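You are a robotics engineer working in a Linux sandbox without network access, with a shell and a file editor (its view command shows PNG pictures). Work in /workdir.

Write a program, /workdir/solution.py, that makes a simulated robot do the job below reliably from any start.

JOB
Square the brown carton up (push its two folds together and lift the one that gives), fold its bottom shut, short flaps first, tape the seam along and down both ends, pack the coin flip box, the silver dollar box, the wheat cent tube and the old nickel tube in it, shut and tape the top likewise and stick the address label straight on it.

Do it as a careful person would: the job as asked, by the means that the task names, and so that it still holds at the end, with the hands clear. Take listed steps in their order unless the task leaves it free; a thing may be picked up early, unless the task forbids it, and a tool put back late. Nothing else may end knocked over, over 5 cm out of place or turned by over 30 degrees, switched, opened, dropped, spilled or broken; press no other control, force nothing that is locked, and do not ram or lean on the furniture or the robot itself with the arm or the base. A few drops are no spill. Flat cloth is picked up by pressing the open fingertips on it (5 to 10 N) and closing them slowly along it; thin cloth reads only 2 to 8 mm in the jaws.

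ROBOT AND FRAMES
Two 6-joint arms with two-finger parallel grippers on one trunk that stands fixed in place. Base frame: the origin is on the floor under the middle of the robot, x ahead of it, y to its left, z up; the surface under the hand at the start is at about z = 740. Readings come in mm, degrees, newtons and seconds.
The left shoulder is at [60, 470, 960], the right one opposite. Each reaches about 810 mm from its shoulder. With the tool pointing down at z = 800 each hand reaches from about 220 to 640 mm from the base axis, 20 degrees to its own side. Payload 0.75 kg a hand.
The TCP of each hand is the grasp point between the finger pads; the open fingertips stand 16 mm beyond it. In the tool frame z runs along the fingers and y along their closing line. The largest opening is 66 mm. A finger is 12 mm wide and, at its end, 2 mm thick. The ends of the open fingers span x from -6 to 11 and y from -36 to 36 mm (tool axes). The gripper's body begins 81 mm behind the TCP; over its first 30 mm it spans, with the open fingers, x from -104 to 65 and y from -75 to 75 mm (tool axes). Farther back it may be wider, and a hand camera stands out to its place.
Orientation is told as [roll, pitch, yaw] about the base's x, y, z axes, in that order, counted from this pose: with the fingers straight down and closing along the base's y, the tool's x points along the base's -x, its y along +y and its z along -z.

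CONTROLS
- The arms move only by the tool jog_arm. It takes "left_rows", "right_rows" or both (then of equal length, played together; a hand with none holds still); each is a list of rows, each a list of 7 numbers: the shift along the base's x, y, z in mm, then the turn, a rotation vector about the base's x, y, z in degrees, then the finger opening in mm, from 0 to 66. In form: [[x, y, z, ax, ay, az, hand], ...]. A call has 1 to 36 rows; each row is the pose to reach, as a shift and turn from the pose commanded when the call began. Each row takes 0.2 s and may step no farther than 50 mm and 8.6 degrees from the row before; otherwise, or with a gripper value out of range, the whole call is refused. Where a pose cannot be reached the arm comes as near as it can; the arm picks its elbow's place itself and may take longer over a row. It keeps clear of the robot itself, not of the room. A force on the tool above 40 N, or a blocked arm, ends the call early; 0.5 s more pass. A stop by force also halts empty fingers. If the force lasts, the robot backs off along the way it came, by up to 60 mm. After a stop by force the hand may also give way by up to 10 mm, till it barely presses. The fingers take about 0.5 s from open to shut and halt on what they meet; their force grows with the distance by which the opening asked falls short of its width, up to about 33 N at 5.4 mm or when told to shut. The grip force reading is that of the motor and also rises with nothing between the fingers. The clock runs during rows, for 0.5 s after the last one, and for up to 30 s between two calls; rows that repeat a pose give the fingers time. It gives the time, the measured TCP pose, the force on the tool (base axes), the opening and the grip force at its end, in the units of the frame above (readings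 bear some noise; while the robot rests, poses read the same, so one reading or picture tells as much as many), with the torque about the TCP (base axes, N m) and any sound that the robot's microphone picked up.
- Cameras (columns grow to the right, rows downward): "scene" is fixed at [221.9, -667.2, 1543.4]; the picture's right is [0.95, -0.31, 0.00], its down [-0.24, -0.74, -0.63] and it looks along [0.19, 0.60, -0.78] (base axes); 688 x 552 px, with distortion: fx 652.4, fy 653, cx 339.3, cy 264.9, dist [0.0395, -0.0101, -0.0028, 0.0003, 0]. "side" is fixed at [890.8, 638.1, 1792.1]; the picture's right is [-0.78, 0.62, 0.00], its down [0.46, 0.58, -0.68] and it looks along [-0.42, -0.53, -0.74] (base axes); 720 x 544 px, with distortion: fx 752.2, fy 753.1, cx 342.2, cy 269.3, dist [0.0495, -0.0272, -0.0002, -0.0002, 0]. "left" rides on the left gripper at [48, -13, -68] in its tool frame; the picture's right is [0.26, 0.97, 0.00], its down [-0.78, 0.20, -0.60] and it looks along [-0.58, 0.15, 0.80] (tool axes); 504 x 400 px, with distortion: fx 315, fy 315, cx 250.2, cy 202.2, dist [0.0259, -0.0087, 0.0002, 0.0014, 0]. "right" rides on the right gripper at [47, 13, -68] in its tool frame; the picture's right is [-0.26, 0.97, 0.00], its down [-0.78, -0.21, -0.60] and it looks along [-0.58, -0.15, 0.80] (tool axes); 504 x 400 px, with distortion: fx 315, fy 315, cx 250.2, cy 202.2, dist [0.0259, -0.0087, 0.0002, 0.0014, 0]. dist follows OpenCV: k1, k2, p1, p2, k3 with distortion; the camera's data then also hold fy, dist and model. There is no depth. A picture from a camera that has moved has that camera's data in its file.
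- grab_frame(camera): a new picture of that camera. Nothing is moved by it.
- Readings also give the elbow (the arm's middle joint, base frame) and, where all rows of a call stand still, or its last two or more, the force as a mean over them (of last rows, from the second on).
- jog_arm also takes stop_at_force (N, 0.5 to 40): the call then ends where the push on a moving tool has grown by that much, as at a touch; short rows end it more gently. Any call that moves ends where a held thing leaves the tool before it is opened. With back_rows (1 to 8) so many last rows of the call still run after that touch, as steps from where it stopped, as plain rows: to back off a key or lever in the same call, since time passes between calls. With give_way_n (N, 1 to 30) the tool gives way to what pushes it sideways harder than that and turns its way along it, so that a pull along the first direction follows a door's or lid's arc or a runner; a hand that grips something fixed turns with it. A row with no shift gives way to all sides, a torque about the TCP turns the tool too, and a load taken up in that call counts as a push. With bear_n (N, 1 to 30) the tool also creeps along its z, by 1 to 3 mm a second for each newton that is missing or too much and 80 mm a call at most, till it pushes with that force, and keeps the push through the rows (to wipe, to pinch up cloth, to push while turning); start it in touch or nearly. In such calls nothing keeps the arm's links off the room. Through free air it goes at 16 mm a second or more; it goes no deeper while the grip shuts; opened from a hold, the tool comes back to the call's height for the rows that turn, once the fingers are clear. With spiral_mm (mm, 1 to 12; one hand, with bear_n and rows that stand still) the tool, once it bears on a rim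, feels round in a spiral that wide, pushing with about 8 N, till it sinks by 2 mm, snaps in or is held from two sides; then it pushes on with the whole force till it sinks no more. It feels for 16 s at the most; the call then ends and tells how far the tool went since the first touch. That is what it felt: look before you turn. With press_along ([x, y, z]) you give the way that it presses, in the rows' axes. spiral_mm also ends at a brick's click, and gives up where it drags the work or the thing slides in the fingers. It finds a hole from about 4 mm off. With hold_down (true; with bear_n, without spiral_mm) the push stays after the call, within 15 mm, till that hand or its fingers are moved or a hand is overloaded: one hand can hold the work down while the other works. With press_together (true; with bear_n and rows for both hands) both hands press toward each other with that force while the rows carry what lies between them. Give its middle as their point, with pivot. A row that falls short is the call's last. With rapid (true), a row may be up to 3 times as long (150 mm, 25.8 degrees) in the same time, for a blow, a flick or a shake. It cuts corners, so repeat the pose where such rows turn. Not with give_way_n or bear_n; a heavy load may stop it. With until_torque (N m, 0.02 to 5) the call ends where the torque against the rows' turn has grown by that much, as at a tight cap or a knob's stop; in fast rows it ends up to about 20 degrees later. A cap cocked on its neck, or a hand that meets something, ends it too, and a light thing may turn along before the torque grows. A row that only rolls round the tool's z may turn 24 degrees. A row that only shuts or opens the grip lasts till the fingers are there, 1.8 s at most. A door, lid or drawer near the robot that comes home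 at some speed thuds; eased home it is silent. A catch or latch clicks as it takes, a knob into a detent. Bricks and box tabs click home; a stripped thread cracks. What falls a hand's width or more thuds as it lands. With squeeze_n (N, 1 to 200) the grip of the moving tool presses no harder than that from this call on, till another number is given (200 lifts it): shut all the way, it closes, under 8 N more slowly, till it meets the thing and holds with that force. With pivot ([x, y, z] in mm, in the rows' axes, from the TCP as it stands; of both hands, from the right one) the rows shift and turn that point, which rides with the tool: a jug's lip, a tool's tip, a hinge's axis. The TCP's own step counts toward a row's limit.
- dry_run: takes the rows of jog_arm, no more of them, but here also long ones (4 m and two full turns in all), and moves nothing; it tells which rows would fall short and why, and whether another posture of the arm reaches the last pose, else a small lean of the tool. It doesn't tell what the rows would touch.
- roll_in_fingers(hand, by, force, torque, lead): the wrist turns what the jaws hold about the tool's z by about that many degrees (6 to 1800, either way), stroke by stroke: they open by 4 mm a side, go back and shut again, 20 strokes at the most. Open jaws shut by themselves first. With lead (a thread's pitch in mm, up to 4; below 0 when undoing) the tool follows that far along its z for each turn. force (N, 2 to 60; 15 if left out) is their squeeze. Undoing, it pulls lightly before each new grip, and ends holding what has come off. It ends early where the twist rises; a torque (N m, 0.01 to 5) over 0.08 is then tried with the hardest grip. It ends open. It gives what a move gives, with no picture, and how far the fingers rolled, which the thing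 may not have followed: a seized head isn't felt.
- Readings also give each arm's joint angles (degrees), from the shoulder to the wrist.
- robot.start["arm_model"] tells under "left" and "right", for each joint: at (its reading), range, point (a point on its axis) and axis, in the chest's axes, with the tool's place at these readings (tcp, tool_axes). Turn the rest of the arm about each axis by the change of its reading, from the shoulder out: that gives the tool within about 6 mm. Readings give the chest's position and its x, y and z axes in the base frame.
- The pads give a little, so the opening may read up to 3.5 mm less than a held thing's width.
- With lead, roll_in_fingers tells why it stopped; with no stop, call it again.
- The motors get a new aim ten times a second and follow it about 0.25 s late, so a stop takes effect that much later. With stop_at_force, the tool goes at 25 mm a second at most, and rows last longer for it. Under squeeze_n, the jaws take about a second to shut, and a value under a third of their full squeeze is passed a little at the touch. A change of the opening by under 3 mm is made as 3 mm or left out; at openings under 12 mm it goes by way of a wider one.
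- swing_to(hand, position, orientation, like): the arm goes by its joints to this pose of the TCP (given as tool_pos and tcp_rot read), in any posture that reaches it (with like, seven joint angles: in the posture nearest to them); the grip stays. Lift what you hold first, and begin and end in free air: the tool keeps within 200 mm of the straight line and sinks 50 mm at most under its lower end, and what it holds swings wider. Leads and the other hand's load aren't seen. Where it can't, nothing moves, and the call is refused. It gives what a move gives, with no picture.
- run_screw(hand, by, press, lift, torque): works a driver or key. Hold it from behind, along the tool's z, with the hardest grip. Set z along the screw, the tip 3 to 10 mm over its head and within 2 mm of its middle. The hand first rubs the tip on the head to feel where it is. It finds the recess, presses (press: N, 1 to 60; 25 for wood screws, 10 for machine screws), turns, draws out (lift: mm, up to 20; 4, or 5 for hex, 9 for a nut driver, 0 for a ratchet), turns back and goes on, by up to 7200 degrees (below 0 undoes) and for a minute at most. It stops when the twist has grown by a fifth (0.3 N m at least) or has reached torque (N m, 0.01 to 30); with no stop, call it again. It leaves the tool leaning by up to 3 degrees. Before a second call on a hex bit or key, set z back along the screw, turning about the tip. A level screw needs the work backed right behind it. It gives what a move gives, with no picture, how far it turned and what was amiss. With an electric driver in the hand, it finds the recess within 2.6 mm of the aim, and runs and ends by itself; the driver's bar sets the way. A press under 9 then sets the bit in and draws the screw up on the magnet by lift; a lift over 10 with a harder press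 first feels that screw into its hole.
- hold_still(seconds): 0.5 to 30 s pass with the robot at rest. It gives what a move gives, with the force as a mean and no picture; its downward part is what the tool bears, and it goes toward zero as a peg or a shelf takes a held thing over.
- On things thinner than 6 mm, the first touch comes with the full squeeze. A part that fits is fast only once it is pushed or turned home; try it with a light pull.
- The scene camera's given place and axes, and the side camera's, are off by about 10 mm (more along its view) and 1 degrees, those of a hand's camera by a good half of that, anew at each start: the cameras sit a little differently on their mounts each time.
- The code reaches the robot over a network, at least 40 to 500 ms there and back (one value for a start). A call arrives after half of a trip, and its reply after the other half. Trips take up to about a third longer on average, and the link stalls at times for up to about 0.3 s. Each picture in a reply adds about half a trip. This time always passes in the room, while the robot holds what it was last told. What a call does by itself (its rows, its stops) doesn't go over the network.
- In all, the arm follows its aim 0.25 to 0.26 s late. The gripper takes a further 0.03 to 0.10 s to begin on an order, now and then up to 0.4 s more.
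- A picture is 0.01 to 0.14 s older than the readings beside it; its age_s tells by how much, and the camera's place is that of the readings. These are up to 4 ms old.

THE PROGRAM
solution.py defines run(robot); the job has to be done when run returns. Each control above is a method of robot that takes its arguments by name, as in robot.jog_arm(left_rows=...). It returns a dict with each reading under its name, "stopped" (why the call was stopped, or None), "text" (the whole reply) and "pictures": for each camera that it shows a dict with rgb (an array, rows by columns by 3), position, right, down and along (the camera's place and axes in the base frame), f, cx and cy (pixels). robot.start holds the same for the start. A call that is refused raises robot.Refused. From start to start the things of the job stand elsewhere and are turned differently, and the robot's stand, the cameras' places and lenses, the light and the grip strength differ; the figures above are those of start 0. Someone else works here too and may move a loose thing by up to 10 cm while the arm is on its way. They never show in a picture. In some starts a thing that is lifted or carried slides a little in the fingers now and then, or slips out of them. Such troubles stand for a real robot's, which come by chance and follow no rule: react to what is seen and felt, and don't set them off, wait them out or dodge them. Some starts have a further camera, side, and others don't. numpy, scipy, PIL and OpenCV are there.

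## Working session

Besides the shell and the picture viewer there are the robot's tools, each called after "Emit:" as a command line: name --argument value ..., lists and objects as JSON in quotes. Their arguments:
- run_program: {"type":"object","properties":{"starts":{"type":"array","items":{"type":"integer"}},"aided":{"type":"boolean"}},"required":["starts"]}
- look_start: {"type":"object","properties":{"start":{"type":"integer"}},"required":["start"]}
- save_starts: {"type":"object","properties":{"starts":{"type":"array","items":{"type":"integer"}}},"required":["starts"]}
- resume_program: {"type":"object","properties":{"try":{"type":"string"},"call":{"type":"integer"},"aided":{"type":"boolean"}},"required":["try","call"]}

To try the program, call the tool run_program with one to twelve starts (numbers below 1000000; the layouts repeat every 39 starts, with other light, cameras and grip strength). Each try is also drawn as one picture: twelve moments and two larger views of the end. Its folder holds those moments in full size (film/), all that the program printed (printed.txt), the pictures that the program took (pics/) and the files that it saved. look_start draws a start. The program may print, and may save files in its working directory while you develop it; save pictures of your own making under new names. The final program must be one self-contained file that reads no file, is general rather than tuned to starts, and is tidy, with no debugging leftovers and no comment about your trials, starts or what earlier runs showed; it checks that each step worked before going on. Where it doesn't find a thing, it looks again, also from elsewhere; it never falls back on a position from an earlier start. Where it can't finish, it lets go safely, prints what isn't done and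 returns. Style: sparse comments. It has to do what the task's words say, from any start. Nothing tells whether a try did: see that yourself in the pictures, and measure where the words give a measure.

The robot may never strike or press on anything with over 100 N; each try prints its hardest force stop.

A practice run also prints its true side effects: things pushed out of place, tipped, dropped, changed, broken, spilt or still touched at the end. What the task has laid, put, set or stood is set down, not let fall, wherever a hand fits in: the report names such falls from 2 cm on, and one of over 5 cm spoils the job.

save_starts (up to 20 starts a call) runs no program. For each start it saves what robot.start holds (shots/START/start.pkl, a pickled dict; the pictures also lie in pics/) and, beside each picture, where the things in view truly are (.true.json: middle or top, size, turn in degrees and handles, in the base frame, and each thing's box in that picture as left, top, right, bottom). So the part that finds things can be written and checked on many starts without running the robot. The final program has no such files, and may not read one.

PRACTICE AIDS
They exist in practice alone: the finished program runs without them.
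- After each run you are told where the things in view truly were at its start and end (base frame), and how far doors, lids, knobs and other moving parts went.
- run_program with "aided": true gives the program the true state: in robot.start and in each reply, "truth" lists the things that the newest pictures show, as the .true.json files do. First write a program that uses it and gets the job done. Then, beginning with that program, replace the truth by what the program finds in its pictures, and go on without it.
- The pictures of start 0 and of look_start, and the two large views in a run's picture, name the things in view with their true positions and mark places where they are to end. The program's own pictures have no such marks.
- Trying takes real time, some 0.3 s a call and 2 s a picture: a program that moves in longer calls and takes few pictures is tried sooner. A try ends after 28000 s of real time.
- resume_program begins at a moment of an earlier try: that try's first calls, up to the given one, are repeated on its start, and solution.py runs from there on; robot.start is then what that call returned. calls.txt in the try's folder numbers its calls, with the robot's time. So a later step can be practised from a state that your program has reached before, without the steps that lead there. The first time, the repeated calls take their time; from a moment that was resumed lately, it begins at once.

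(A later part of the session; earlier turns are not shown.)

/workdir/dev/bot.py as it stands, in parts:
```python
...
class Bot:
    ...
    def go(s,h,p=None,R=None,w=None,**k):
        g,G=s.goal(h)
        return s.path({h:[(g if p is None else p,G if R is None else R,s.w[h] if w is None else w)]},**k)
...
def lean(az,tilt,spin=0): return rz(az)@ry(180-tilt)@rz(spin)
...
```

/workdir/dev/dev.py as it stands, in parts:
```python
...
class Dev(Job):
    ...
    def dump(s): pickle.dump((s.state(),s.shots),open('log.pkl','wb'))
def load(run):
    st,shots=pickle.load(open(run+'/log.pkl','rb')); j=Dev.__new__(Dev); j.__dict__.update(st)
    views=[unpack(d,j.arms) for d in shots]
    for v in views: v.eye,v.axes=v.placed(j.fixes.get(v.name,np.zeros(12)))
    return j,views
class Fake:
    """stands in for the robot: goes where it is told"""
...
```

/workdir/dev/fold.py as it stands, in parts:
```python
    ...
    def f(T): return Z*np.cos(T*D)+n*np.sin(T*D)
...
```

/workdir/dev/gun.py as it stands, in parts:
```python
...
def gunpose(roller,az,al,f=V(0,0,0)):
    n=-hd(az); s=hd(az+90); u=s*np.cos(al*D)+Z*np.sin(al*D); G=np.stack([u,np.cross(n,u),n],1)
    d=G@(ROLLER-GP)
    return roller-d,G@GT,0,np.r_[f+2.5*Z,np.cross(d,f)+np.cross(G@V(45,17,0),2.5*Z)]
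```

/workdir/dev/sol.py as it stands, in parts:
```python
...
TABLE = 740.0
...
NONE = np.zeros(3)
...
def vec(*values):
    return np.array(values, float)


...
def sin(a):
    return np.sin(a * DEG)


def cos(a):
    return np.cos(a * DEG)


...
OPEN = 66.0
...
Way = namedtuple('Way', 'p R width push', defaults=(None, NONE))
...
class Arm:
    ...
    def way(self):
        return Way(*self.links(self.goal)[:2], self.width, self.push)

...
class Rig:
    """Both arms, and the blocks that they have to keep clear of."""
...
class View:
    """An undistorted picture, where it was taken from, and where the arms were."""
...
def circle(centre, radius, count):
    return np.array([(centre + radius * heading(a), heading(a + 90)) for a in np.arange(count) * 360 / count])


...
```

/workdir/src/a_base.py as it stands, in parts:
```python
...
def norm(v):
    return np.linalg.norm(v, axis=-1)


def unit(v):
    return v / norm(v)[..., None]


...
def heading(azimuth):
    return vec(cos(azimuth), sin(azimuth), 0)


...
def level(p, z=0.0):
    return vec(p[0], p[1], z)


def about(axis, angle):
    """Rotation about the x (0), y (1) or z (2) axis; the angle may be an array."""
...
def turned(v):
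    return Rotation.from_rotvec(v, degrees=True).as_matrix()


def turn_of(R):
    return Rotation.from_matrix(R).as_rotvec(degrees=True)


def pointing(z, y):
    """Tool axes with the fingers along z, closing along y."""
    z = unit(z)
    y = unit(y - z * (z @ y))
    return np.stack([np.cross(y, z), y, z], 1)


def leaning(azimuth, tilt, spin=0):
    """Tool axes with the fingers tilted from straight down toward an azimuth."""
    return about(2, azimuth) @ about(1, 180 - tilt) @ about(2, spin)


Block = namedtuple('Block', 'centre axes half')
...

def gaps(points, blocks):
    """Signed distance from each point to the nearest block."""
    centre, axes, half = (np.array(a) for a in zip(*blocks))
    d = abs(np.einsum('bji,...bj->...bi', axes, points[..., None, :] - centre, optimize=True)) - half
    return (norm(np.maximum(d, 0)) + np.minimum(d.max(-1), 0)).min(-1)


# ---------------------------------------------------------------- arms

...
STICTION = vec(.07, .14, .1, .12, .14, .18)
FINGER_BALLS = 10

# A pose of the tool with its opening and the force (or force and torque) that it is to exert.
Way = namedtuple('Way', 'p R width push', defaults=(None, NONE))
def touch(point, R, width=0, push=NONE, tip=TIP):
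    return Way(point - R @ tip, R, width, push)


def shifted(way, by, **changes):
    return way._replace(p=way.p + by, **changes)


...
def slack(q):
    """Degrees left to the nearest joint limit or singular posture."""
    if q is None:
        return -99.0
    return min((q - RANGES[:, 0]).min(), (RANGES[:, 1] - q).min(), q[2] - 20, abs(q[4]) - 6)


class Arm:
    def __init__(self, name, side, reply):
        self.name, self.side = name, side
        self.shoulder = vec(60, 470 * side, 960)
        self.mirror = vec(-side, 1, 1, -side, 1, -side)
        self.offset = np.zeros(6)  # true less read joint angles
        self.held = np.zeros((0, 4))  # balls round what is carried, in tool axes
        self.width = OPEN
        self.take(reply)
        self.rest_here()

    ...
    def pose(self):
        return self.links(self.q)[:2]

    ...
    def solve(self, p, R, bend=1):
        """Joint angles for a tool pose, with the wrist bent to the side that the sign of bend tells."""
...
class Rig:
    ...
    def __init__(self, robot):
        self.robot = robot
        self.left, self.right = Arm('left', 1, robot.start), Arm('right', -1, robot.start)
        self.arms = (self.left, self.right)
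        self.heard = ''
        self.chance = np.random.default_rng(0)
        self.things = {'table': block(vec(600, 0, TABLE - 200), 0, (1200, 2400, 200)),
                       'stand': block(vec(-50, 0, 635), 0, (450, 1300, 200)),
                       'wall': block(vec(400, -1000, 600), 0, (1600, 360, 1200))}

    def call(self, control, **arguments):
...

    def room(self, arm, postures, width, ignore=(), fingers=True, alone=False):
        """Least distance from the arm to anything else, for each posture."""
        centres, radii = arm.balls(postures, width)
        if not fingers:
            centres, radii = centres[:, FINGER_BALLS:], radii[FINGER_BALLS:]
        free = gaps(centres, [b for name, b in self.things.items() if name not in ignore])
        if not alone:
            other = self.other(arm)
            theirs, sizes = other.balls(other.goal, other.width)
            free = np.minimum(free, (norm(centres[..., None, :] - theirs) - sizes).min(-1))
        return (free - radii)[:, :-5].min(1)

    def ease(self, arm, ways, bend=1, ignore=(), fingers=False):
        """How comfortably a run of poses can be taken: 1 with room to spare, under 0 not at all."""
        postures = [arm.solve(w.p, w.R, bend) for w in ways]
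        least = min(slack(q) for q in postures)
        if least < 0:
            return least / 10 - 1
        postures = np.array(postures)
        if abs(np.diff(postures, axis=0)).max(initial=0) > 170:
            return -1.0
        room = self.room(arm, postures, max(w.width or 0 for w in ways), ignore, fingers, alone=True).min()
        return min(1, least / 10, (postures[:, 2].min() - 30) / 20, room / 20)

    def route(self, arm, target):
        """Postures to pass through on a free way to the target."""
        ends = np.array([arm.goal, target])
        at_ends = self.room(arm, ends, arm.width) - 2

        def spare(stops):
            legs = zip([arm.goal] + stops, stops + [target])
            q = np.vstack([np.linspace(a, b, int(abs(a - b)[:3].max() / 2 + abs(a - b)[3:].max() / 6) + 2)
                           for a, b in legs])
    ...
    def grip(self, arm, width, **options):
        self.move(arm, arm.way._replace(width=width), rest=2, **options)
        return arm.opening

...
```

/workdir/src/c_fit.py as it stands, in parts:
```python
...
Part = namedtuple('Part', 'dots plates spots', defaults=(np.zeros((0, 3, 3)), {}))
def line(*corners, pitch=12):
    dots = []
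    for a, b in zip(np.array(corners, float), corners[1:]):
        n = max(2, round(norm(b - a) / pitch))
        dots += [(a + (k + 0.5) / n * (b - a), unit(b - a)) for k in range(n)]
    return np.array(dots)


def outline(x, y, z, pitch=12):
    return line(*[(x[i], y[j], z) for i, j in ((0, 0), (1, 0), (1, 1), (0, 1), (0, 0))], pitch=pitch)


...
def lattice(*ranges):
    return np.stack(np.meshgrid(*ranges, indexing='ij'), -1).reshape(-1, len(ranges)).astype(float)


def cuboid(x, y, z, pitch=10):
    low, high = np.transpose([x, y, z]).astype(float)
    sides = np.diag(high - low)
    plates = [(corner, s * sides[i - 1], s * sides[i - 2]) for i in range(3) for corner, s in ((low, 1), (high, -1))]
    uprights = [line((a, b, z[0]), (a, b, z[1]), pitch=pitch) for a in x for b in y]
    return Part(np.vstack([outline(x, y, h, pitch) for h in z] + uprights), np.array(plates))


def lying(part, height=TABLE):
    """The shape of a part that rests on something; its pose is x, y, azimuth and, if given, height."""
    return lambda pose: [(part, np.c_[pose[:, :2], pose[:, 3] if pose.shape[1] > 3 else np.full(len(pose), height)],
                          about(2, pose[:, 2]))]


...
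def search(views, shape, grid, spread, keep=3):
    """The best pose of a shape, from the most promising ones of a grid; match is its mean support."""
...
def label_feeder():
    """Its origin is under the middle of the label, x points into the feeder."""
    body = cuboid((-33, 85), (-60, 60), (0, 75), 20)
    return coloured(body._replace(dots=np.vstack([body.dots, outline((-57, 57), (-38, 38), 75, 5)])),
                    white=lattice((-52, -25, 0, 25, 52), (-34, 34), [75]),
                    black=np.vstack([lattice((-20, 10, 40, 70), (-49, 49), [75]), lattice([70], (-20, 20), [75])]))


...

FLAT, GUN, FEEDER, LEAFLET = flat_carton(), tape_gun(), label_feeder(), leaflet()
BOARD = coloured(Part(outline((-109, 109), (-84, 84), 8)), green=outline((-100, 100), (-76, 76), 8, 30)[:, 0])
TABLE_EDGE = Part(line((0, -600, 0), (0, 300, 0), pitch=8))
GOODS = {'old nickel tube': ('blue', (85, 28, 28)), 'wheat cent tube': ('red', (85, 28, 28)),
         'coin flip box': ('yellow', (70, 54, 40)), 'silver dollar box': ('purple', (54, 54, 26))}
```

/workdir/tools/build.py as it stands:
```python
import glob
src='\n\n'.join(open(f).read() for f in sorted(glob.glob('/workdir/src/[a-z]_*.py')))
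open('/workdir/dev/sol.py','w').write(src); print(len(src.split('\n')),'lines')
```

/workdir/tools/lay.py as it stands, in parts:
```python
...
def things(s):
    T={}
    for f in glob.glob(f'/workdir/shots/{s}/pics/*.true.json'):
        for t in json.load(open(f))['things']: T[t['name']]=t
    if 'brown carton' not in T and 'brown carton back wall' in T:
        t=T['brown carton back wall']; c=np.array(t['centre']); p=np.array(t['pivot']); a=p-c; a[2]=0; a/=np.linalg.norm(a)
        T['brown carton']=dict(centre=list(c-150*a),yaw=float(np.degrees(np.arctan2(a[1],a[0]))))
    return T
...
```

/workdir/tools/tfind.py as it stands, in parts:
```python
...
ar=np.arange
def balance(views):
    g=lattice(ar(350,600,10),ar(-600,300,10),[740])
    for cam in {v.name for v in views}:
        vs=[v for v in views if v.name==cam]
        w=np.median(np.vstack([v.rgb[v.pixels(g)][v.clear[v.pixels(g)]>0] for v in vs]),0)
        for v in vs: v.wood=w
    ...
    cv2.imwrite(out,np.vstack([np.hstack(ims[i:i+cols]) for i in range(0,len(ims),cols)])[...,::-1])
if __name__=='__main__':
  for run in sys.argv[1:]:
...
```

```bash
cd /workdir; git init -q 2>/dev/null; printf 'runs\nshots\nv\npics\nstart0\n*.pkl\n__pycache__\n' > .gitignore; git mv -k src/d_job.py src/e_job.py 2>/dev/null; [ -f src/d_job.py ] && mv src/d_job.py src/e_job.py
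python3 - <<'E'
s=open('src/c_fit.py').read()
s=s.replace("cuboid((-33, 85), (-60, 60), (0, 75), 20)","cuboid((-22, 85), (-60, 60), (0, 75), 20)")
s=s.replace("Part(outline((-109, 109), (-84, 84), 8)), green=outline((-100, 100), (-76, 76), 8, 30)","Part(outline((-105, 105), (-80, 80), 8)), green=outline((-99, 99), (-74, 74), 8, 30)")
s=s.replace('''FLAT, GUN, FEEDER''','''def panel(half, length, sides=(-1, 1), end=True):
    """A piece of card that runs along z from a crease on the x axis."""
    edges = [line((s * half, 0, 0), (s * half, 0, length)) for s in sides]
    edges += [line((-half, 0, length), (half, 0, length))] * end
    return Part(np.vstack(edges), np.array([[(-half, 0, 0), (2 * half, 0, 0), (0, 0, length)]], float))


def carton_parts(rim, axes, shear, angles, open_below):
    """Walls and flaps of the squared carton; rim is the middle of its upper creases."""
    parts, across = [], about(2, -shear)[..., 0]
    for i, (offset, facing) in enumerate(((110 * X, 180 - shear), (-110 * X, -shear),
                                          (-75 * across, 180 + 0 * shear), (75 * across, 0 * shear))):
        p, R = rim + (axes @ offset[..., None])[..., 0], axes @ about(2, facing)
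        down = R @ about(0, 180)
        wall, flap = PANELS[i // 2]
        hinge = p - R[..., 2] * (4 if i < 2 else 0)
        parts += [(wall, p, down), (flap, hinge, R @ about(0, angles[:, i]))]
        parts += [(flap, p + 96 * down[..., 2], down)] * open_below
    return parts


def standing(height):
    """The shape of the carton with its upper creases at a height; its pose is that of a Box."""
    return lambda pose: carton_parts(np.c_[pose[:, :2], np.full(len(pose), height)], about(2, pose[:, 2]),
                                     pose[:, 3], pose[:, 4:], height > UPRIGHT)


def sleeve(pose):
    """The shape of the opened carton on its side; the pose is x, y and azimuth of the wall below, and the shear."""
    axes = about(2, pose[:, 2]) @ about(0, 90) @ about(2, 180)
    middle = np.c_[pose[:, :2], np.full(len(pose), TABLE + 2)] - 75 * (axes @ about(2, pose[:, 3]))[..., 0]
    return carton_parts(middle + 48 * axes[..., 2], axes, 180 - pose[:, 3], np.zeros((len(pose), 4)), True)


def wall_and_flap(half):
    wall = panel(half, 96, sides=[1])
    return wall._replace(dots=np.vstack([wall.dots, line((-half, 0, 0), (half, 0, 0))])), panel(half - 3, 75)


UPSIDE_DOWN, UPRIGHT = 912.0, 838.0  # heights of the upper creases
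PANELS = wall_and_flap(75), wall_and_flap(110)
FLAT, GUN, FEEDER''')
open('src/c_fit.py','w').write(s)
E
cat > src/d_ways.py <<'E'
# ---------------------------------------------------------------- the hands' ways

class Flap:
    """A flap of the standing carton; its angle is 0 when it stands up and 90 when it is shut."""

    def __init__(self, hinge, inward, angle):
        self.hinge, self.inward, self.angle = hinge, inward, angle

    def out(self, angle):
        return Z * cos(angle) + self.inward * sin(angle)

    def back(self, angle, radius):
        return self.hinge + radius * self.out(angle) - 1.75 * self.out(angle + 90)


class Box:
    """The standing carton: x, y, azimuth of its left end, shear, and the left, right, near and far flap's angles."""

    def __init__(self, pose, height):
        self.pose, self.height = np.array(pose, float), height
        x, y, self.azimuth, self.shear = pose[:4]
        self.rim = vec(x, y, height)
        self.along, self.across = heading(self.azimuth), heading(self.azimuth - 90)
        end, side = heading(self.azimuth + 90 - self.shear), 75 * heading(self.azimuth - self.shear)
        self.left = Flap(self.rim + 110 * self.along - 4 * Z, -end, pose[4])
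        self.right = Flap(self.rim - 110 * self.along - 4 * Z, end, pose[5])
        self.near = Flap(self.rim - side, self.across, pose[6])
        self.far = Flap(self.rim + side, -self.across, pose[7])

    def at(self, along, across=0, up=0):
        return self.rim + along * self.along + across * self.across + up * Z

    @property
    def block(self):
        top = self.height + 3 + 75 * max(0, cos(self.pose[4:]).max())
        return block(level(self.rim, TABLE), self.azimuth, (226, 156, top - TABLE))


def looking(arm, target, distance, azimuth, dip):
    """Where the hand's camera sees a point beyond its fingertips."""
    R = leaning(azimuth, 68 - dip)
    return Way(target - R @ (distance * vec(-.38, .1 * arm.side, .92) + vec(47.5, -13 * arm.side, -68)), R)


def opening_ways(left_fold, crease, azimuth, lean):
    """Left and right ways that raise the right fold about the crease under it, and bend the carton past square."""
    a = heading(azimuth)

    def ray(angle):
        return a * cos(angle) + Z * sin(angle)

    def right(angle, push):
        return touch(crease + 150 * ray(angle), leaning(azimuth + 180, 20 - angle / 3.5), 0, push)

    def left(point, tilt, push):
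        return touch(point, leaning(lean[0], max(tilt, lean[1])), 0, push)

    ways = [(left(left_fold, 0, 0.6 * force * a - 8 * Z), right(angle, -force * a))
            for angle, force in ((2, 15), (12, 15), (20, 11), (30, 7), (45, 4), (55, 3))]
    for lift, angle, tilt in ((0, 55, 18), (6, 58, 22), (13, 62, 27), (18, 72, 35), (20, 80, 42), (20, 88, 48),
                              (35, 88, 51), (50, 88, 52), (35, 88, 50), (20, 86, 48), (10, 82, 42), (2, 78, 38)):
        fold = left_fold + 220 * (a - ray(-lift))
        together = 2.5 * unit(crease + 150 * ray(angle) - fold)
        ways.append((left(fold, tilt, together + 0.4 * Z), right(angle, -together)))
    for by_left, by_right in ((3 * Z - 15 * a, 15 * Z + 10 * a), (90 * Z - 40 * a, 50 * Z + 30 * a)):
        ways.append((shifted(ways[17][0], by_left, push=NONE), shifted(ways[17][1], by_right, push=NONE)))
    return [list(run) for run in zip(*ways)]


def standing_ways(pose, box, twist):
    """Ways to pinch the lying carton by its uppermost bottom flap, and to stand it on its top flaps at a place."""
    x, y, azimuth, shear = pose
    t = heading(azimuth + 90)
    R = pointing(heading(azimuth + 90 + twist), -Z)
    p = vec(x, y, TABLE + 2) + 150 * (heading(azimuth) * cos(shear) + Z * sin(shear)) - 100 * t
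    reach = [Way(p - 45 * R[:, 2] + 110 * Z, R, 40), Way(p - 45 * R[:, 2], R, 40), Way(p, R, 40)]
    end = box.near.hinge + 52 * Z
    spin = (box.azimuth - azimuth) % 360 - 360
    middle = end + 30 * t + 85 * Z

    def carried(point, pitch, turn):
        return Way(point, about(2, turn) @ turned(-pitch * heading(azimuth)) @ R, 0, 0.9 * Z)

    return reach, [carried(p + 55 * Z, 0, 0), carried(0.5 * (p + middle) + 75 * Z, 45, 0), carried(middle, 90, 0),
                   carried(0.5 * (middle + end) + 42 * Z, 90, spin / 2), carried(end + 75 * Z, 90, spin),
                   carried(end + 25 * Z, 90, spin), carried(end, 90, spin)._replace(push=NONE)]


def short_fold_ways(box, flap):
    """Ways to pinch a short flap, and to bend it in, first pinched and then under one fingertip.

    The pushes point down, so that the light carton is pressed on the table and not shoved along it."""
    side, aside = np.sign(flap.inward @ box.along), 15 * box.across

    def axes(angle):
        return pointing(-flap.out(angle), side * flap.out(angle + 90))

    def push(angle):
        return 9.5 * (0.15 * cos(angle) * flap.inward - Z) / (sin(angle) + 0.15 * cos(angle) ** 2)

    def pinched(angle, radius, width, force=NONE):
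        return Way(flap.hinge + aside + radius * flap.out(angle), axes(angle), width, force)

    def pressed(angle, tilt, width, lean=0):
        R = turned(-lean * box.along) @ axes(tilt)
        return touch(flap.back(angle, 44) + aside, R, width, push(angle), tip=vec(0, -side * width / 2, 16))

    start = min(flap.angle, 41)
    bend = [pinched(a, 60, 0, -3 * Z + (push(45) + 3 * Z) * np.clip((a - 25) / 20, 0, 1))
            for a in np.linspace(start, 45, int((45 - start) / 4) + 2)[1:]]
    bend += [pressed(*row) for row in ((47, 43, 13), (49, 41, 16), (51, 39, 20), (54, 34, 25), (57, 29, 30),
                                       (60, 24, 35), (63, 19, 40), (68, 15, 44), (73, 11, 44, 2), (78, 7, 44, 4),
                                       (83, 3, 44, 6), (88, 0, 44, 8))]
    bend += [pressed(a, 0, 44, 10) for a in (93, 99, 104, 110, 115, 115)]
    away = pressed(90, 0, 44, 10)._replace(push=NONE)
    return [pinched(start, 110, 36), pinched(start, 60, 36)], bend + [away, shifted(away, 85 * Z)]


def crease_ways(box, flap):
    """Ways to straddle a short wall, to squeeze its flap against it so that the crease sets, and to let go."""
    R = turned(-10 * box.along) @ pointing(-Z, np.cross(flap.inward, Z) * 0 + flap.inward * np.sign(flap.inward @ box.along))

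    def at(inward, up, width, force=0):
        return Way(flap.hinge + 15 * box.across + inward * flap.inward + up * Z - 16 * R[:, 2], R, width, -force * Z)

    return ([at(10, 100, 60), at(10, 25, 60), at(10, -5, 60, 3), at(10, -28, 60, 6)],
            [at(8, -28, width, 6) for width in (50, 40, 32, 26, 20)], [at(8, -28, 50, 4), at(8, 0, 50), at(8, 94, 50)])


def corner(box, flap, angle, width=0, push=NONE, back=0):
    """The left hand at the left corner of a long flap."""
    tilt = 50 if box.height > UPRIGHT else 40
    z = -box.along * sin(tilt) - flap.out(angle) * cos(tilt)
    return Way(flap.hinge + 77 * box.along + 61 * flap.out(angle) - back * z,
               pointing(z, np.cross(box.along, flap.out(angle))), width, push)


def near_flap_ways(box):
    """The left hand bends the near flap half way, and the right one takes over and presses it shut."""
    flap, R = box.near, leaning(box.azimuth - 90, 20)

    def pressed(angle, share=1):
        return touch(flap.back(angle, 50) - 45 * box.along, R, 0, -share * 8 / sin(angle) * Z)

    start = min(flap.angle, 45)
    return ([corner(box, flap, start, 36, back=back) for back in (80, 0)],
            [corner(box, flap, a, 0, -5 * Z) for a in np.linspace(start, 50, int((50 - start) / 5) + 2)[1:]],
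            [shifted(pressed(50, 0), 90 * Z), pressed(40, 0), pressed(50, 0.5), pressed(52)],
            [corner(box, flap, 50, 25, back=back) for back in (0, 0, 0, 70)], [pressed(a) for a in range(55, 91, 5)])


def far_flap_ways(box):
    """The left hand bends the far flap shut and ends with a fingertip on each side of the seam."""
    flap = box.far

    def pressed(angle, tilt, width):
        level_hand = corner(box, flap, 0)
        tip = level_hand.p + level_hand.R @ vec(7, 0, 16) - flap.hinge
        R = corner(box, flap, tilt).R
        side = np.sign(R[:, 1] @ flap.out(tilt + 90))
        return touch(flap.back(angle, tip[2]) + (tip @ box.along) * box.along, R, width,
                     -400 / tip[2] / sin(angle) * Z, tip=vec(7, -side * width / 2, 16))

    start = min(flap.angle, 50)
    bend = [corner(box, flap, a, 0, -3 * Z + (pressed(55, 55, 0).push + 3 * Z) * np.clip((a - 35) / 20, 0, 1))
            for a in np.linspace(start, 55, int((55 - start) / 5) + 2)[1:]]
    bend += [pressed(55 + i, 55 - 5 * i, max(13, 6 + 6 * i)) for i in range(1, 8)]
    bend += [pressed(65 + 5 * i, max(0, 15 - 4 * i), 50) for i in range(6)]
    return [corner(box, flap, start, 36, back=back) for back in (80, 0)], bend + [bend[-1]._replace(push=-18 * Z)]


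def side_hold_ways(box, hold):
    """The left hand goes from the seam to the far flap, out of the roller's way."""
    R = leaning(box.azimuth + 140, 55 if box.height > UPRIGHT else 42)
    on = touch(box.at(55, 58, 2), R, 20, tip=vec(7, 0, 16))
    return [hold._replace(push=NONE), Way(hold.p + 25 * Z + 15 * box.along, R=hold.R, width=30),
            shifted(on, 35 * Z + 20 * box.along), shifted(on, 10 * Z), on._replace(push=-18 * Z)]


ROLLER = vec(233, -31.5, 0)
GUN_GRIP = Way(vec(53, 0, 0), leaning(0, 0, 180))  # the tool in the gun's axes


def tape_ways(box, grip):
    """Runs of the gun: to the right end, up it and along the seam, on and down the left end, the cut, away."""
    down = -45 if box.height > UPRIGHT else -39

    def roller(along, up, angle, ahead=0, below=0):
        u = box.along * cos(angle) + Z * sin(angle)
        G = np.stack([u, np.cross(u, box.across), -box.across], 1)
        lever, force = G @ (ROLLER - grip.p), ahead * box.along - below * Z
        torque = np.cross(lever, force) + np.cross(G @ (vec(100, 18, 0) - grip.p), 2.5 * Z)
        return Way(box.at(along, 0, up + 2) - lever, G @ grip.R, 0, np.r_[force + 2.5 * Z, torque])

    return [[roller(*row) for row in run] for run in (
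        ((-190, 50, -55), (-155, down, -55)),
        ((-126, down, -55), (-126, down, -55, 6), (-126, down, -55, 6), (-126, -15, -55, 6), (-126, 0, -55, 4, -2),
         (-126, 12, -55, 2, -2), (-124, 26, -58), (-106, 26, -65), (-106, 14, -65), (-106, 14, -65, 0, 6),
         (-60, 14, -68, 2, 6), (20, 14, -70, 2, 6)),
        ((60, 14, -85, 0, 6), (100, 14, -105, 0, 6), (108, 14, -110, 0, 5), (118, 16, -115, 0, 2), (132, 12, -128),
         (132, -5, -146), (126, -8, -146), (126, -8, -146, -6), (126, down, -146, -6)),
        ((126, down, -128, -6), (140, down, -126)),
        ((170, down, -130), (190, 10, -120), (160, 90, -100), (-60, 90, -70)))]


def flip_ways(box):
    """Left and right ways: gripped off its middle by both end walls, the carton swings over as it is lifted."""
    path = [(-35, 220, 0, 40), (-35, 95, 0, 30), (-35, 95, 0, 0), (-35, 95), (-35, 95), (-70, 135), (-90, 160), (-95, 170)]
    path += [(137 * sin(a) - 85, 137 * cos(a) - 3) for a in range(-5, 56, 5)]
    path += [(37, 72), (37, 72), (37, 72, 0, 0), (37, 72, 0, 30), (37, 200, 0, 50)]

    def tip(end, R, across, up, force=13, gap=0):
        return touch(box.at(end * (112 + gap), across, TABLE + up - box.height), R, 0,
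                     -end * force * box.along + 0.45 * Z * (force > 0))

    return [[tip(end, leaning(box.azimuth + turn, 60), *row) for row in path] for end, turn in ((1, 150), (-1, -35))]


def good_grasp(pose, size, azimuth, tilt):
    """A grasp on a good, with the fingers leaning along it and their tips beyond its middle."""
    R = leaning(azimuth, tilt)
    tips = vec(pose[0], pose[1], pose[3] + max(size[2] - 22 + tilt / 4, 7)) + size[0] * tilt / 160 * heading(azimuth)
    return touch(tips, R, min(OPEN, size[1] + 18), tip=vec(0, 0, 16))


def packing_way(box, size, along, base):
    """The right hand with a good at its place in the carton, leaning so that it fits between the flaps."""
    R = turned(-along / 4 * box.across) @ leaning(box.azimuth - 90, 25)
    tips = box.at(along, 40, TABLE + 6 + base + max(size[2] - 16, 7) + abs(along) / 7 - box.height)
    return touch(tips, R, 0, Z, tip=vec(0, 0, 16))


def label_way(point, azimuth, dip, width=0):
    """The left hand with its jaws above and below the edge of the label."""
    R = pointing(heading(azimuth) * cos(dip) - Z * sin(dip), Z)
    return touch(point, R, width, tip=vec(1, 0, 0))


def labelling_ways(box, dip):
    """The label hangs from the left hand, meets the carton with its free end, and is laid down from there."""
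    return [label_way(box.at(along - 57, -22, up + 2), box.azimuth + 180, dip, width) for along, up, width in (
        (75, 125, 0), (75, 86, 0), (90, 66, 0), (100, 45, 0), (105, 25, 0), (105, 25, 14), (130, 30, 14), (170, 80, 14))]


def dab_ways(box, along, across, force=8):
    on = touch(box.at(along, across, 2), leaning(box.azimuth - 90, 20), 0)
    return [shifted(on, 15 * Z), on, on._replace(push=-force * Z)]
E
sed -i 's/np.cross(flap.inward, Z) \* 0 + //' src/d_ways.py
python3 tools/build.py; cat > /tmp/c.py <<'E'
import sys; sys.path.insert(0,'/workdir/dev')
import os; os.chdir('/tmp')
from dev import *
import fold as old, gun as oldg
b=Box([428,-156,122,90,0,0,0,0],912.)
def cmp(w,o): print(np.round(w.p-o[0],1),turn_of(w.R@o[1].T),w.push,o[3] if len(o)>3 else '')
e=b.along; C=b.rim
cmp(corner(b,b.near,20),old.corner(C,e,'left',1,20,tilt=50,r=61,inn=33)); cmp(corner(b,b.far,20),old.corner(C,e,'left',-1,20,tilt=50,r=61,inn=33))
cmp(tape_ways(b,Way(vec(58,2,2),GUN_GRIP.R))[1][3],oldg.gunpose(C+2*Z-126*e-15*Z,32,-55,6*e))
print(crease_ways(b,b.left)[0][0].R[:,2]@b.across, packing_way(b,(85,28,28),48,0).R[:,2]@e, short_fold_ways(b,b.left)[1][-1].R[:,2]@b.across,np.cross(b.across,Z)@e)
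for part,p,R in standing(912.)(vec(0,0,0,80,10,20,30,40)[None]): print(p[0],R[0,:,2].round(2).tolist())
b=Box([0,0,0,80,10,20,30,40],912.)
for f in(b.left,b.right,b.near,b.far): print(f.hinge,f.out(f.angle).round(2).tolist())
for part,p,R in sleeve(vec(0,0,-90,80)[None])[::3]: print(p[0],R[0,:,2].round(2).tolist(),R[0,:,0].round(2).tolist())
E
python3 /tmp/c.py
```

```text
1141 lines
[0. 0. 0.] [-0.  0.  0.] [0. 0. 0.] 
[0. 0. 0.] [ 0. -0. -0.] [0. 0. 0.] 
[0. 0. 0.] [0. 0. 0.] [ -3.2   5.1   2.5 657.6 405.   12. ] [ -3.2   5.1   2.5 656.8 410.4  12. ]
0.17364817766693033 -0.18843198440409156 0.17364817766693033 -1.0
[110.   0. 912.] [0.0, 0.0, -1.0]
[110.   0. 908.] [0.17, 0.03, 0.98]
[110.   0. 816.] [0.0, 0.0, -1.0]
[-110.    0.  912.] [-0.0, -0.0, -1.0]
[-110.    0.  908.] [-0.34, -0.06, 0.94]
[-110.   -0.  816.] [-0.0, -0.0, -1.0]
[-13.   73.9 912. ] [0.0, 0.0, -1.0]
[-13.   73.9 912. ] [0.0, 0.5, 0.87]
[-13.   73.9 816. ] [0.0, 0.0, -1.0]
[ 13.  -73.9 912. ] [0.0, -0.0, -1.0]
[ 13.  -73.9 912. ] [0.0, -0.64, 0.77]
[ 13.  -73.9 816. ] [0.0, -0.0, -1.0]
[110.   0. 908.] [-0.17, -0.03, 0.98]
[-110.    0.  908.] [0.34, 0.06, 0.94]
[-13.   73.9 912. ] [0.0, -0.5, 0.87]
[ 13.  -73.9 912. ] [-0.0, 0.64, 0.77]
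[-48.   97.  815.9] [1.0, 0.0, -0.0] [-0.0, 0.17, -0.98]
[ -48.  -123.   815.9] [1.0, -0.0, -0.0] [0.0, -0.17, 0.98]
[-48.  -0. 742.] [1.0, 0.0, -0.0] [0.0, -1.0, -0.0]
[-48.  -26.  889.7] [1.0, 0.0, 0.0] [-0.0, 1.0, 0.0]
```

```bash
cd /workdir; sed -i 's/R @ about(0, angles\[:, i\])/R @ about(0, -angles[:, i])/' src/c_fit.py; sed -i 's/turned(-along \/ 4 \* box.across)/turned(along \/ 4 * box.across)/' src/d_ways.py; python3 tools/build.py
cat > tools/layouts.py <<'E'
"""rough layouts of all 39 starts from their first pictures"""
import sys; sys.path.insert(0,'/workdir/tools')
from tfind import *
from lay import things
L={}
for s in range(39):
    T=things(s); rig=Rig(Fake(s)); views=[View(n,p,rig) for n,p in rig.robot.start['pictures'].items()]; balance(views); o={}; got=[]
    def tr(n,d=0,dyaw=0,key='centre'): t=T[n]; return vec(*(np.reshape(t[key],-1)+d*heading(t['yaw']+dyaw))[:2],t['yaw']+dyaw)
    def best(shape,grid,spread): return max((search([v],shape,grid,spread,1) for v in views),key=lambda f:f.score)
    o['carton']=tr('brown carton')
    for k,n,args,sh,grid in(('gun','red tape gun',dict(key='handles'),lying(GUN,769),lattice(ar(220,620,14),ar(-800,-250,14),ar(-60,90,10))),
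        ('feeder','address label',dict(dyaw=90),lying(FEEDER),lattice(ar(420,760,10),ar(-100,400,10),ar(-60,61,10))),
        ('leaflet','carton leaflet',dict(d=-95,dyaw=90),lying(LEAFLET),lattice(ar(500,800,12),ar(-500,150,16),ar(-40,41,4)))):
        if n in T: o[k]=tr(n,**args)
        else: f=best(sh,grid,(8,8,4)); o[k]=f.pose; got.append(f'{k}:{f.match:.0f}')
    rel={'goods board':(0,0),'coin flip box':(62,43),'silver dollar box':(61,-49),'wheat cent tube':(-82,0),'old nickel tube':(-22,0)}
    n=[n for n in rel if n in T]
    if n: p=tr(n[0]); o['board']=p-about(2,p[2])@vec(*rel[n[0]],0)
    else: f=best(lying(BOARD),lattice(ar(250,580,14),ar(-50,450,14),ar(0,180,8)),(8,8,4)); o['board']=f.pose; got.append(f'board:{f.match:.0f}')
    for g in GOODS: o[g]=np.r_[o['board']+about(2,o['board'][2])@vec(*rel[g],90*('tube' in g)),748]
    o['edge']=np.median([search([v],lying(TABLE_EDGE),lattice(ar(150,400,4),[0],ar(-8,8,.5)),(3,0,.4),1).pose for v in views[:]if v.name in('side','scene')],0)
    L[s]=o; print(s,*[o[k].astype(int) for k in('carton','gun','feeder','leaflet','board')],o['edge'][[0,2]],*got)
pickle.dump(L,open('/workdir/dev/layouts.pkl','wb'))
E
python3 tools/layouts.py
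```

```text
1141 lines
0 [ 442 -169  -94] [ 368 -621   16] [564  96 -21] [ 630 -228   -2] [ 360  207 -101] [219.5   0.1] gun:45 leaflet:52
1 [ 533 -236 -101] [ 465 -639   15] [661  89   0] [ 690 -254   -4] [458  77  77] [326.5   0.4] gun:52 leaflet:62
2 [ 433 -208  -92] [ 345 -588   16] [543  27  15] [ 758 -160    0] [387  80  93] [216.    0.2] gun:46 leaflet:35
3 [ 476 -214 -110] [ 370 -638   28] [517  36  12] [ 610 -362    0] [359  83  86] [212.4  -0.5] gun:49 leaflet:60
4 [ 469 -101  -85] [ 335 -544   -4] [576 172 -19] [ 634 -231   -6] [ 347  161 -100] [188.9  -0.5] gun:35 leaflet:55
5 [ 472 -133  -94] [ 407 -475   -8] [570 165   5] [ 725 -173    2] [428 176 -88] [291.8   0.3] gun:47 leaflet:50
6 [470 -42 -72] [ 391 -465    0] [595 262  20] [ 674 -158   14] [435 282 -87] [269.4   0.1] gun:47 leaflet:51
7 [ 435 -207 -103] [ 326 -647   12] [584  40  21] [ 638 -279    3] [382 118 -10] [230.6  -0.3] gun:46 leaflet:50
8 [ 461 -106  -85] [ 367 -475    3] [526 208  -9] [ 642 -185   12] [358 168  81] [226.4   0.3] gun:46 leaflet:49
9 [ 420 -157  -93] [ 377 -519   10] [566 143 -15] [ 659 -216    5] [361  61   2] [231.   1.] gun:47 leaflet:62
10 [476 -90 -88] [ 344 -474   -9] [519 214 -14] [ 634 -213    0] [344 232 -78] [218.4  -0.3] gun:38 leaflet:52
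11 [ 437 -107 -106] [ 484 -588   79] [563 202 -14] [ 659 -210   -7] [ 375  194 -110] [224.2  -0.3] gun:30 leaflet:53
12 [ 535 -149  -98] [ 506 -677    8] [659 117 -30] [ 776 -271   -1] [449 125 101] [333.6   0.7] gun:49 leaflet:49
13 [ 429 -141 -108] [ 389 -565    7] [517 120  -7] [ 623 -235   11] [357 129 -99] [199.7   0.6] gun:48 leaflet:52
14 [419 -78 -97] [ 318 -541   13] [559 157 -17] [ 623 -218   10] [368 241   1] [229.4  -1. ] gun:45 leaflet:51
15 [389 -46 -81] [ 361 -460    3] [588 249 -19] [ 642 -112   -6] [375 316  66] [217.1   0.5] gun:49 leaflet:57
16 [ 502 -216  -90] [ 445 -616   12] [609  70  34] [ 646 -236    1] [406 109 119] [289.8   0.6] gun:45 leaflet:60
17 [ 370 -188 -102] [ 318 -634   12] [527 124 -29] [ 545 -225  -12] [359 150 -85] [177.9  -0.2] gun:42 leaflet:59
18 [473 -27 -82] [ 404 -456   33] [595 234  -5] [ 700 -134   -2] [401 252   2] [273.6   0.9] gun:43 leaflet:48
19 [ 430 -134 -114] [ 360 -601   19] [576 163  -8] [ 626 -155   -2] [359 171  96] [179.   -0.2] gun:43 leaflet:57
20 [ 447  -16 -120] [ 358 -458   21] [548 247   9] [636 -95   2] [ 369  285 -172] [220.8   0.5] gun:44 leaflet:55
21 [ 522 -142 -108] [ 438 -504   -7] [674 196   7] [ 737 -125  -17] [464 270 -74] [241.7  -0.1] gun:47 leaflet:61
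22 [432 -71 -91] [ 347 -480   18] [572 190 -20] [ 641 -230   -5] [336 292 -88] [203.7  -0.7] gun:27 leaflet:60
23 [ 499 -215 -107] [ 384 -631   10] [623  37   0] [ 668 -339    4] [ 420  178 -105] [230.4  -0. ] gun:48 leaflet:60
24 [ 442 -166  -85] [ 342 -593   -3] [540  78   7] [ 575 -289    2] [361 111 109] [153.   0.] gun:46 leaflet:51
25 [ 395 -117 -105] [ 281 -572    6] [501 195  10] [ 550 -171   -4] [336 160 -77] [169.1   0. ] gun:34 leaflet:57
26 [ 501 -222 -102] [ 426 -684   33] [622  49  20] [ 672 -318    0] [ 444  194 -103] [263.7   0.4] gun:45 leaflet:49
27 [494 -34 -99] [ 426 -435   18] [592 255  13] [672 -44  -2] [404 249  85] [274.8  -0.3] gun:39 leaflet:47
28 [ 396 -164  -71] [ 332 -608   -8] [524  65  21] [ 623 -244   -1] [338 189  86] [216.9  -0.2] gun:43 leaflet:51
29 [ 409 -163  -92] [ 353 -641    4] [547  97 -26] [ 664 -286   14] [357 163 101] [217.9   1. ] gun:44 leaflet:49
30 [ 449 -133 -122] [ 385 -568   35] [566 196  -7] [ 652 -183   -1] [365 195 -85] [230.4   0.4] gun:45 leaflet:61
31 [429 -88 -93] [ 390 -568    6] [545 162   9] [ 637 -205   14] [348 210 -84] [231.1  -0. ] gun:44 leaflet:48
32 [ 430 -169 -110] [ 369 -646    7] [554  27   0] [ 624 -258   -2] [368 136  60] [201.3  -0.4] gun:46 leaflet:53
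33 [479 -84 -77] [ 368 -561   19] [623 147 -21] [ 679 -177   -7] [394 144   0] [232.5  -0.7] gun:44 leaflet:55
34 [440 -99 -89] [ 395 -467    9] [571 213 -10] [ 668 -153   -1] [386 149   2] [242.5   0.4] gun:41 leaflet:60
35 [451 -81 -84] [ 379 -458   20] [576 206  -9] [ 624 -120    2] [353 341  77] [229.7  -0. ] gun:46 leaflet:49
36 [ 474 -132  -88] [ 436 -540   11] [630 119  24] [ 703 -221    2] [447 181 -91] [279.6   0.2] gun:49 leaflet:48
37 [375 -90 -81] [ 349 -537    6] [586 147  17] [ 662 -169    5] [394 220  72] [227.3  -0. ] gun:46 leaflet:59
38 [437 -21 -68] [ 393 -406   25] [584 251  34] [631 -71   1] [374 323 110] [223.2   0.2] gun:45 leaflet:59
```

```bash
cd /workdir; python3 - <<'E'
s=open('src/a_base.py').read()
s=s.replace('''        self.things = {'table': block(vec(600, 0, TABLE - 200), 0, (1200, 2400, 200)),
                       'stand': block(vec(-50, 0, 635), 0, (450, 1300, 200)),
                       'wall': block(vec(400, -1000, 600), 0, (1600, 360, 1200))}
''','''        self.things = {'table': [block(vec(600, 0, TABLE - 200), 0, (1200, 2400, 200))],
                       'room': [block(vec(-50, 0, 635), 0, (450, 1300, 200)),
                                block(vec(400, -1000, 600), 0, (1600, 360, 1200))]}
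''')
s=s.replace('''    def room(self, arm,''','''    def gaps(self, points, ignore=()):
        """Signed distance from each point to the nearest thing."""
        centre, axes, half = map(np.array, zip(*[b for name, blocks in self.things.items() if name not in ignore
                                                 for b in blocks]))
        d = abs((points[..., None, None, :] - centre[:, None]) @ axes)[..., 0, :] - half
        return (norm(np.maximum(d, 0)) + np.minimum(d.max(-1), 0)).min(-1)

    def room(self, arm,''')
s=s.replace("gaps(centres, [b for name, b in self.things.items() if name not in ignore])","self.gaps(centres, ignore)")
a=s.index('def gaps(points, blocks)'); b=s.index('# ---------------------------------------------------------------- arms')
s=s[:a]+s[b:]
s=s.replace('''        d = abs((points[..., None, None, :] - centre[:, None]) @ axes)[..., 0, :] - half
''','''        local = (points @ np.hstack(axes)).reshape(points.shape[:-1] + (-1, 3)) - (centre[:, None] @ axes)[:, 0]
        d = abs(local) - half
''')
a=s.index('    def ease('); b=s.index('    def route(')
s=s[:a]+'''    def ease(self, arm, ways, bend=1, ignore=('carton',), fingers=False, held=NOTHING):
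        """How comfortably a run of poses can be taken: 1 with room to spare, under 0 not at all."""
        postures = [arm.solve(w.p, w.R, bend) for w in ways]
        least = min(slack(q) for q in postures)
        if least < 0:
            return max(least / 20, -1)
        postures = np.array(postures)
        if abs(np.diff(postures, axis=0)).max(initial=0) > 170:
            return -1.0
        kept, arm.held = arm.held, held
        room = self.room(arm, postures, max(w.width or 0 for w in ways), ignore, fingers, alone=True).min()
        arm.held = kept
        return min(1, least / 10, (postures[:, 2].min() - 22) / 25, room / 20)

'''+s[b:]
s=s.replace("FINGER_BALLS = 10\n","FINGER_BALLS = 10\nNOTHING = np.zeros((0, 4))\n").replace("self.held = np.zeros((0, 4))","self.held = NOTHING")
open('src/a_base.py','w').write(s)
s=open('src/d_ways.py').read()
s=s.replace('''def tape_ways(''','''def gun_balls(grip):
    points = np.vstack([circle(vec(128, 24, 0), 28, 6)[:, 0], [(185, 0, 0), (222, -22, 0), (-35, 0, 0)]])
    return np.c_[(points - grip.p) @ grip.R, [32] * 6 + [28, 28, 20]]


def tape_ways(''')
open('src/d_ways.py','w').write(s)
E
cat > src/e_plan.py <<'E'
# ---------------------------------------------------------------- where to work

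def strain(eases):
    """Cost of a choice, from how comfortable each of its parts is."""
    return sum((1 - ease) ** 2 + 3 * (ease < 0) for ease in eases)


def cheapest(choices, parts, bias=lambda choice: 0):
    """The choice of least strain and bias, and the ease of its tightest part."""
    best, least, tightest = None, np.inf, -1
    for choice in sorted(choices, key=bias):
        cost, eases = bias(choice), []
        if cost >= least:
            break
        for ease in parts(choice):
            eases.append(min(ease, 1))
            cost += strain(eases[-1:])
            if cost >= least:
                break
        else:
            best, least, tightest = choice, cost, min(eases)
    return best, tightest


def upright_flaps(place, height):
    return Box(np.r_[place[:3], 90, 0, 0, 0, 0], height)


def sheet_outline(pose):
    return level(pose, TABLE + 4) + outline((-185, 185), (-123, 123), 0, 30)[:, 0] @ about(2, pose[2]).T


class Planner(Rig):
    """Knows where things are, and chooses where and how the arms can work among them."""

    def __init__(self, robot):
        super().__init__(robot)
        self.places = {}

    def put(self, name, pose):
        self.places[name] = pose
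        foot, turn = level(pose, TABLE), about(2, pose[2])
        if name == 'leaflet':
            axes = turn @ about(1, 30)
            self.things[name] = [Block(foot + axes @ vec(70, 0, 140), axes, vec(70, 212, 170))]
        elif name in GOODS:
            self.things[name] = [block(level(pose, pose[3]), pose[2], pose[4:])]
        elif name in FOOTPRINTS:
            self.things[name] = [block(foot + turn @ vec(x, y, 0), pose[2], size) for x, y, size in FOOTPRINTS[name]]

    def footing(self, points):
        """How far points lie behind the table's front edge."""
        edge = self.places['table edge']
        return (points - level(edge)) @ heading(edge[2])

    def closing_eases(self, box):
        left, right = self.arms
        around = box.at(0, 0, TABLE + 4 - box.height) + outline((-113, 113), (-78, 78), 0, 40)[:, 0] @ about(2, box.azimuth).T
        yield self.gaps(around, ('table', 'carton')).min() / 25
        yield min(self.footing(box.at(65, -75)) / 15, self.footing(box.at(110, -75)) / 50 + 1)
        pinch, bend, meet, _, press = near_flap_ways(box)
        yield self.ease(left, pinch + bend[-1:])
        pinch, bend = far_flap_ways(box)
        yield self.ease(left, pinch + bend[::5] + side_hold_ways(box, bend[-1])[::2])
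        yield self.ease(right, meet[::2] + press[-1:])
        for flap in (box.left, box.right):
            pinch, bend = short_fold_ways(box, flap)
            yield self.ease(right, pinch + bend[4::6] + crease_ways(box, flap)[0][::3])
        runs = tape_ways(box, GUN_GRIP)
        yield self.ease(right, runs[0] + runs[1][::3] + runs[2][::2] + runs[4], -1, ('carton', 'gun'),
                        held=gun_balls(GUN_GRIP))

    def flipping_eases(self, box):
        yield self.gaps(np.array([box.at(end, -215, TABLE + 88 - box.height) for end in (-110, 110)]), ['carton']).min() / 20
        yield self.footing(box.at(30, -85)) / 15
        for arm, ways in zip(self.arms, flip_ways(box)):
            yield self.ease(arm, ways[::3])

    def labelling(self, box):
        return cheapest((40, 35, 45, 30, 50), lambda dip: [self.ease(self.left, labelling_ways(box, dip))],
                        lambda dip: abs(dip - 40) / 200)

    def work_place(self):
        """Where the carton is to stand: x, y and the azimuth of its left end."""
        def parts(place):
            high, low = upright_flaps(place, UPSIDE_DOWN), upright_flaps(place, UPRIGHT)
            yield from self.closing_eases(high)
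            yield from self.flipping_eases(high)
            yield from self.closing_eases(low)
            yield self.labelling(low)[1]

        return cheapest(lattice(range(368, 490, 10), range(-236, -70, 10), range(110, 139, 4)), parts,
                        lambda place: norm((place - vec(428, -156, 122)) / vec(300, 300, 60)))

    def squaring(self, pose):
        """How the left hand leans for squaring the flat carton where it lies, and the ease of that."""
        a = heading(pose[2])
        fold = level(pose, TABLE + 3) - 193 * a

        def parts(lean):
            for arm, ways in zip(self.arms, opening_ways(fold, fold + 228 * a, pose[2], lean)):
                yield self.ease(arm, ways[:14:3] + ways[-3:])

        return cheapest([(pose[2] + turn, tilt) for turn in (0, 15, 30, 45) for tilt in (18, 26, 34)], parts,
                        lambda lean: abs(lean[0] - pose[2] - 12) / 100 + (lean[1] - 18) / 100)

    def standing_up(self, pose, place):
        """How the right hand is turned for standing the carton up, and the ease of that."""
        def parts(twist):
            reach, carry = standing_ways(pose, upright_flaps(place, UPSIDE_DOWN), twist)
            yield self.ease(self.right, reach + carry)

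        return cheapest(range(-30, 46, 15), parts, lambda twist: abs(twist) / 150)

    def squaring_place(self, pose, place):
        """Where to slide the flat carton so that both hands can square it and the right one can stand it up."""
        def parts(to):
            on_the_way = np.array([sheet_outline(pose + k * (to - pose)) for k in (0.25, 0.5, 0.75, 1)])
            free = self.gaps(on_the_way, ('table', 'carton')).min(1)
            yield min(free[-1] / 20, (free.min() - min(0, self.gaps(sheet_outline(pose), ('table', 'carton')).min()) + 3) / 10)
            a, t = heading(to[2]), heading(to[2] + 90)
            yield min(self.footing(level(to) + end * a - 25 * t) for end in (-195, 195)) / 25
            yield self.squaring(to)[1]
            yield self.standing_up(np.r_[(level(to) - 75 * a)[:2], to[2], 88], place)[1]

        shifts = lattice(range(-165, 61, 15), range(-150, 181, 15), [0])
        return cheapest(pose + shifts, parts, lambda to: norm(to - pose) / 600 + 0.1 * (norm(to - pose) > 0))


FOOTPRINTS = {'gun': ((9, 0, (128, 24, 45)), (128, 24, (110, 110, 58)), (210, -15, (74, 62, 56))),
              'feeder': ((14, 0, (142, 120, 76)),), 'board': ((0, 0, (220, 170, 8)),),
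              'carton': ((0, 0, (370, 246, 14)),)}
E
mv src/e_job.py src/f_job.py; python3 tools/build.py; cat > tools/tplan.py <<'E'
import sys; sys.path.insert(0,'/workdir/dev')
import os; os.chdir('/tmp')
from dev import *
L=pickle.load(open('/workdir/dev/layouts.pkl','rb'))
def planner(s):
    p=Planner(Fake(s)); o=L[s]
    for k,v in o.items():
        if k=='carton': v=np.r_[(level(v)+75*heading(v[2]))[:2],v[2]]
        p.put('table edge' if k=='edge' else k,np.r_[v,GOODS[k][1]] if k in GOODS else v)
    return p
if __name__=='__main__':
  for s in map(int,sys.argv[1:]) if sys.argv[1:] else range(39):
    p=planner(s); t=time.time(); w,e=p.work_place(); t1=time.time()-t; to,e2=p.squaring_place(p.places['carton'],w); t2=time.time()-t-t1
    hi,lo=upright_flaps(w,UPSIDE_DOWN),upright_flaps(w,UPRIGHT); f=lambda g:''.join(str(int(np.clip(x*10,0,9))) if x>=0 else '-' for x in g)
    print(s,w,f(p.closing_eases(hi)),f(p.flipping_eases(hi)),f(p.closing_eases(lo)),p.labelling(lo)[0],'| slide',(to-p.places['carton'])[:2],'yaw',to[2],'%.2f'%e2,np.array(p.squaring(to)[0])-(to[2],0),'%.2f'%p.squaring(to)[1],'%d %.2f'%p.standing_up(np.r_[(level(to)-75*heading(to[2]))[:2],to[2],88],w),'t %.0f %.0f'%(t1,t2),flush=True)
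E
timeout 500 python3 tools/tplan.py 0 1 17 20 38
```

```text
1284 lines
0 [ 428. -146.  130.] 99999999 8999 99999998 40 | slide [15.  0.] yaw -94.0 0.75 [45. 26.] 0.75 0 0.93 t 9 1
1 [ 448. -176.  130.] 88999999 9989 88979999 30 | slide [-45.  60.] yaw -101.0 0.50 [45. 34.] 0.50 0 0.95 t 4 4
17 [ 368. -176.  118.] 99999999 -999 99999998 45 | slide [45.  0.] yaw -102.0 0.39 [45. 26.] 0.64 -30 0.39 t 36 3
20 [ 428. -136.  130.] 99999799 8996 99999998 40 | slide [  0. -30.] yaw -120.0 0.40 [45. 18.] 0.40 15 0.95 t 31 3
38 [ 428. -136.  130.] 99999799 8990 99999998 40 | slide [-15.  15.] yaw -68.0 0.38 [ 0. 18.] 0.57 15 0.79 t 23 3
```

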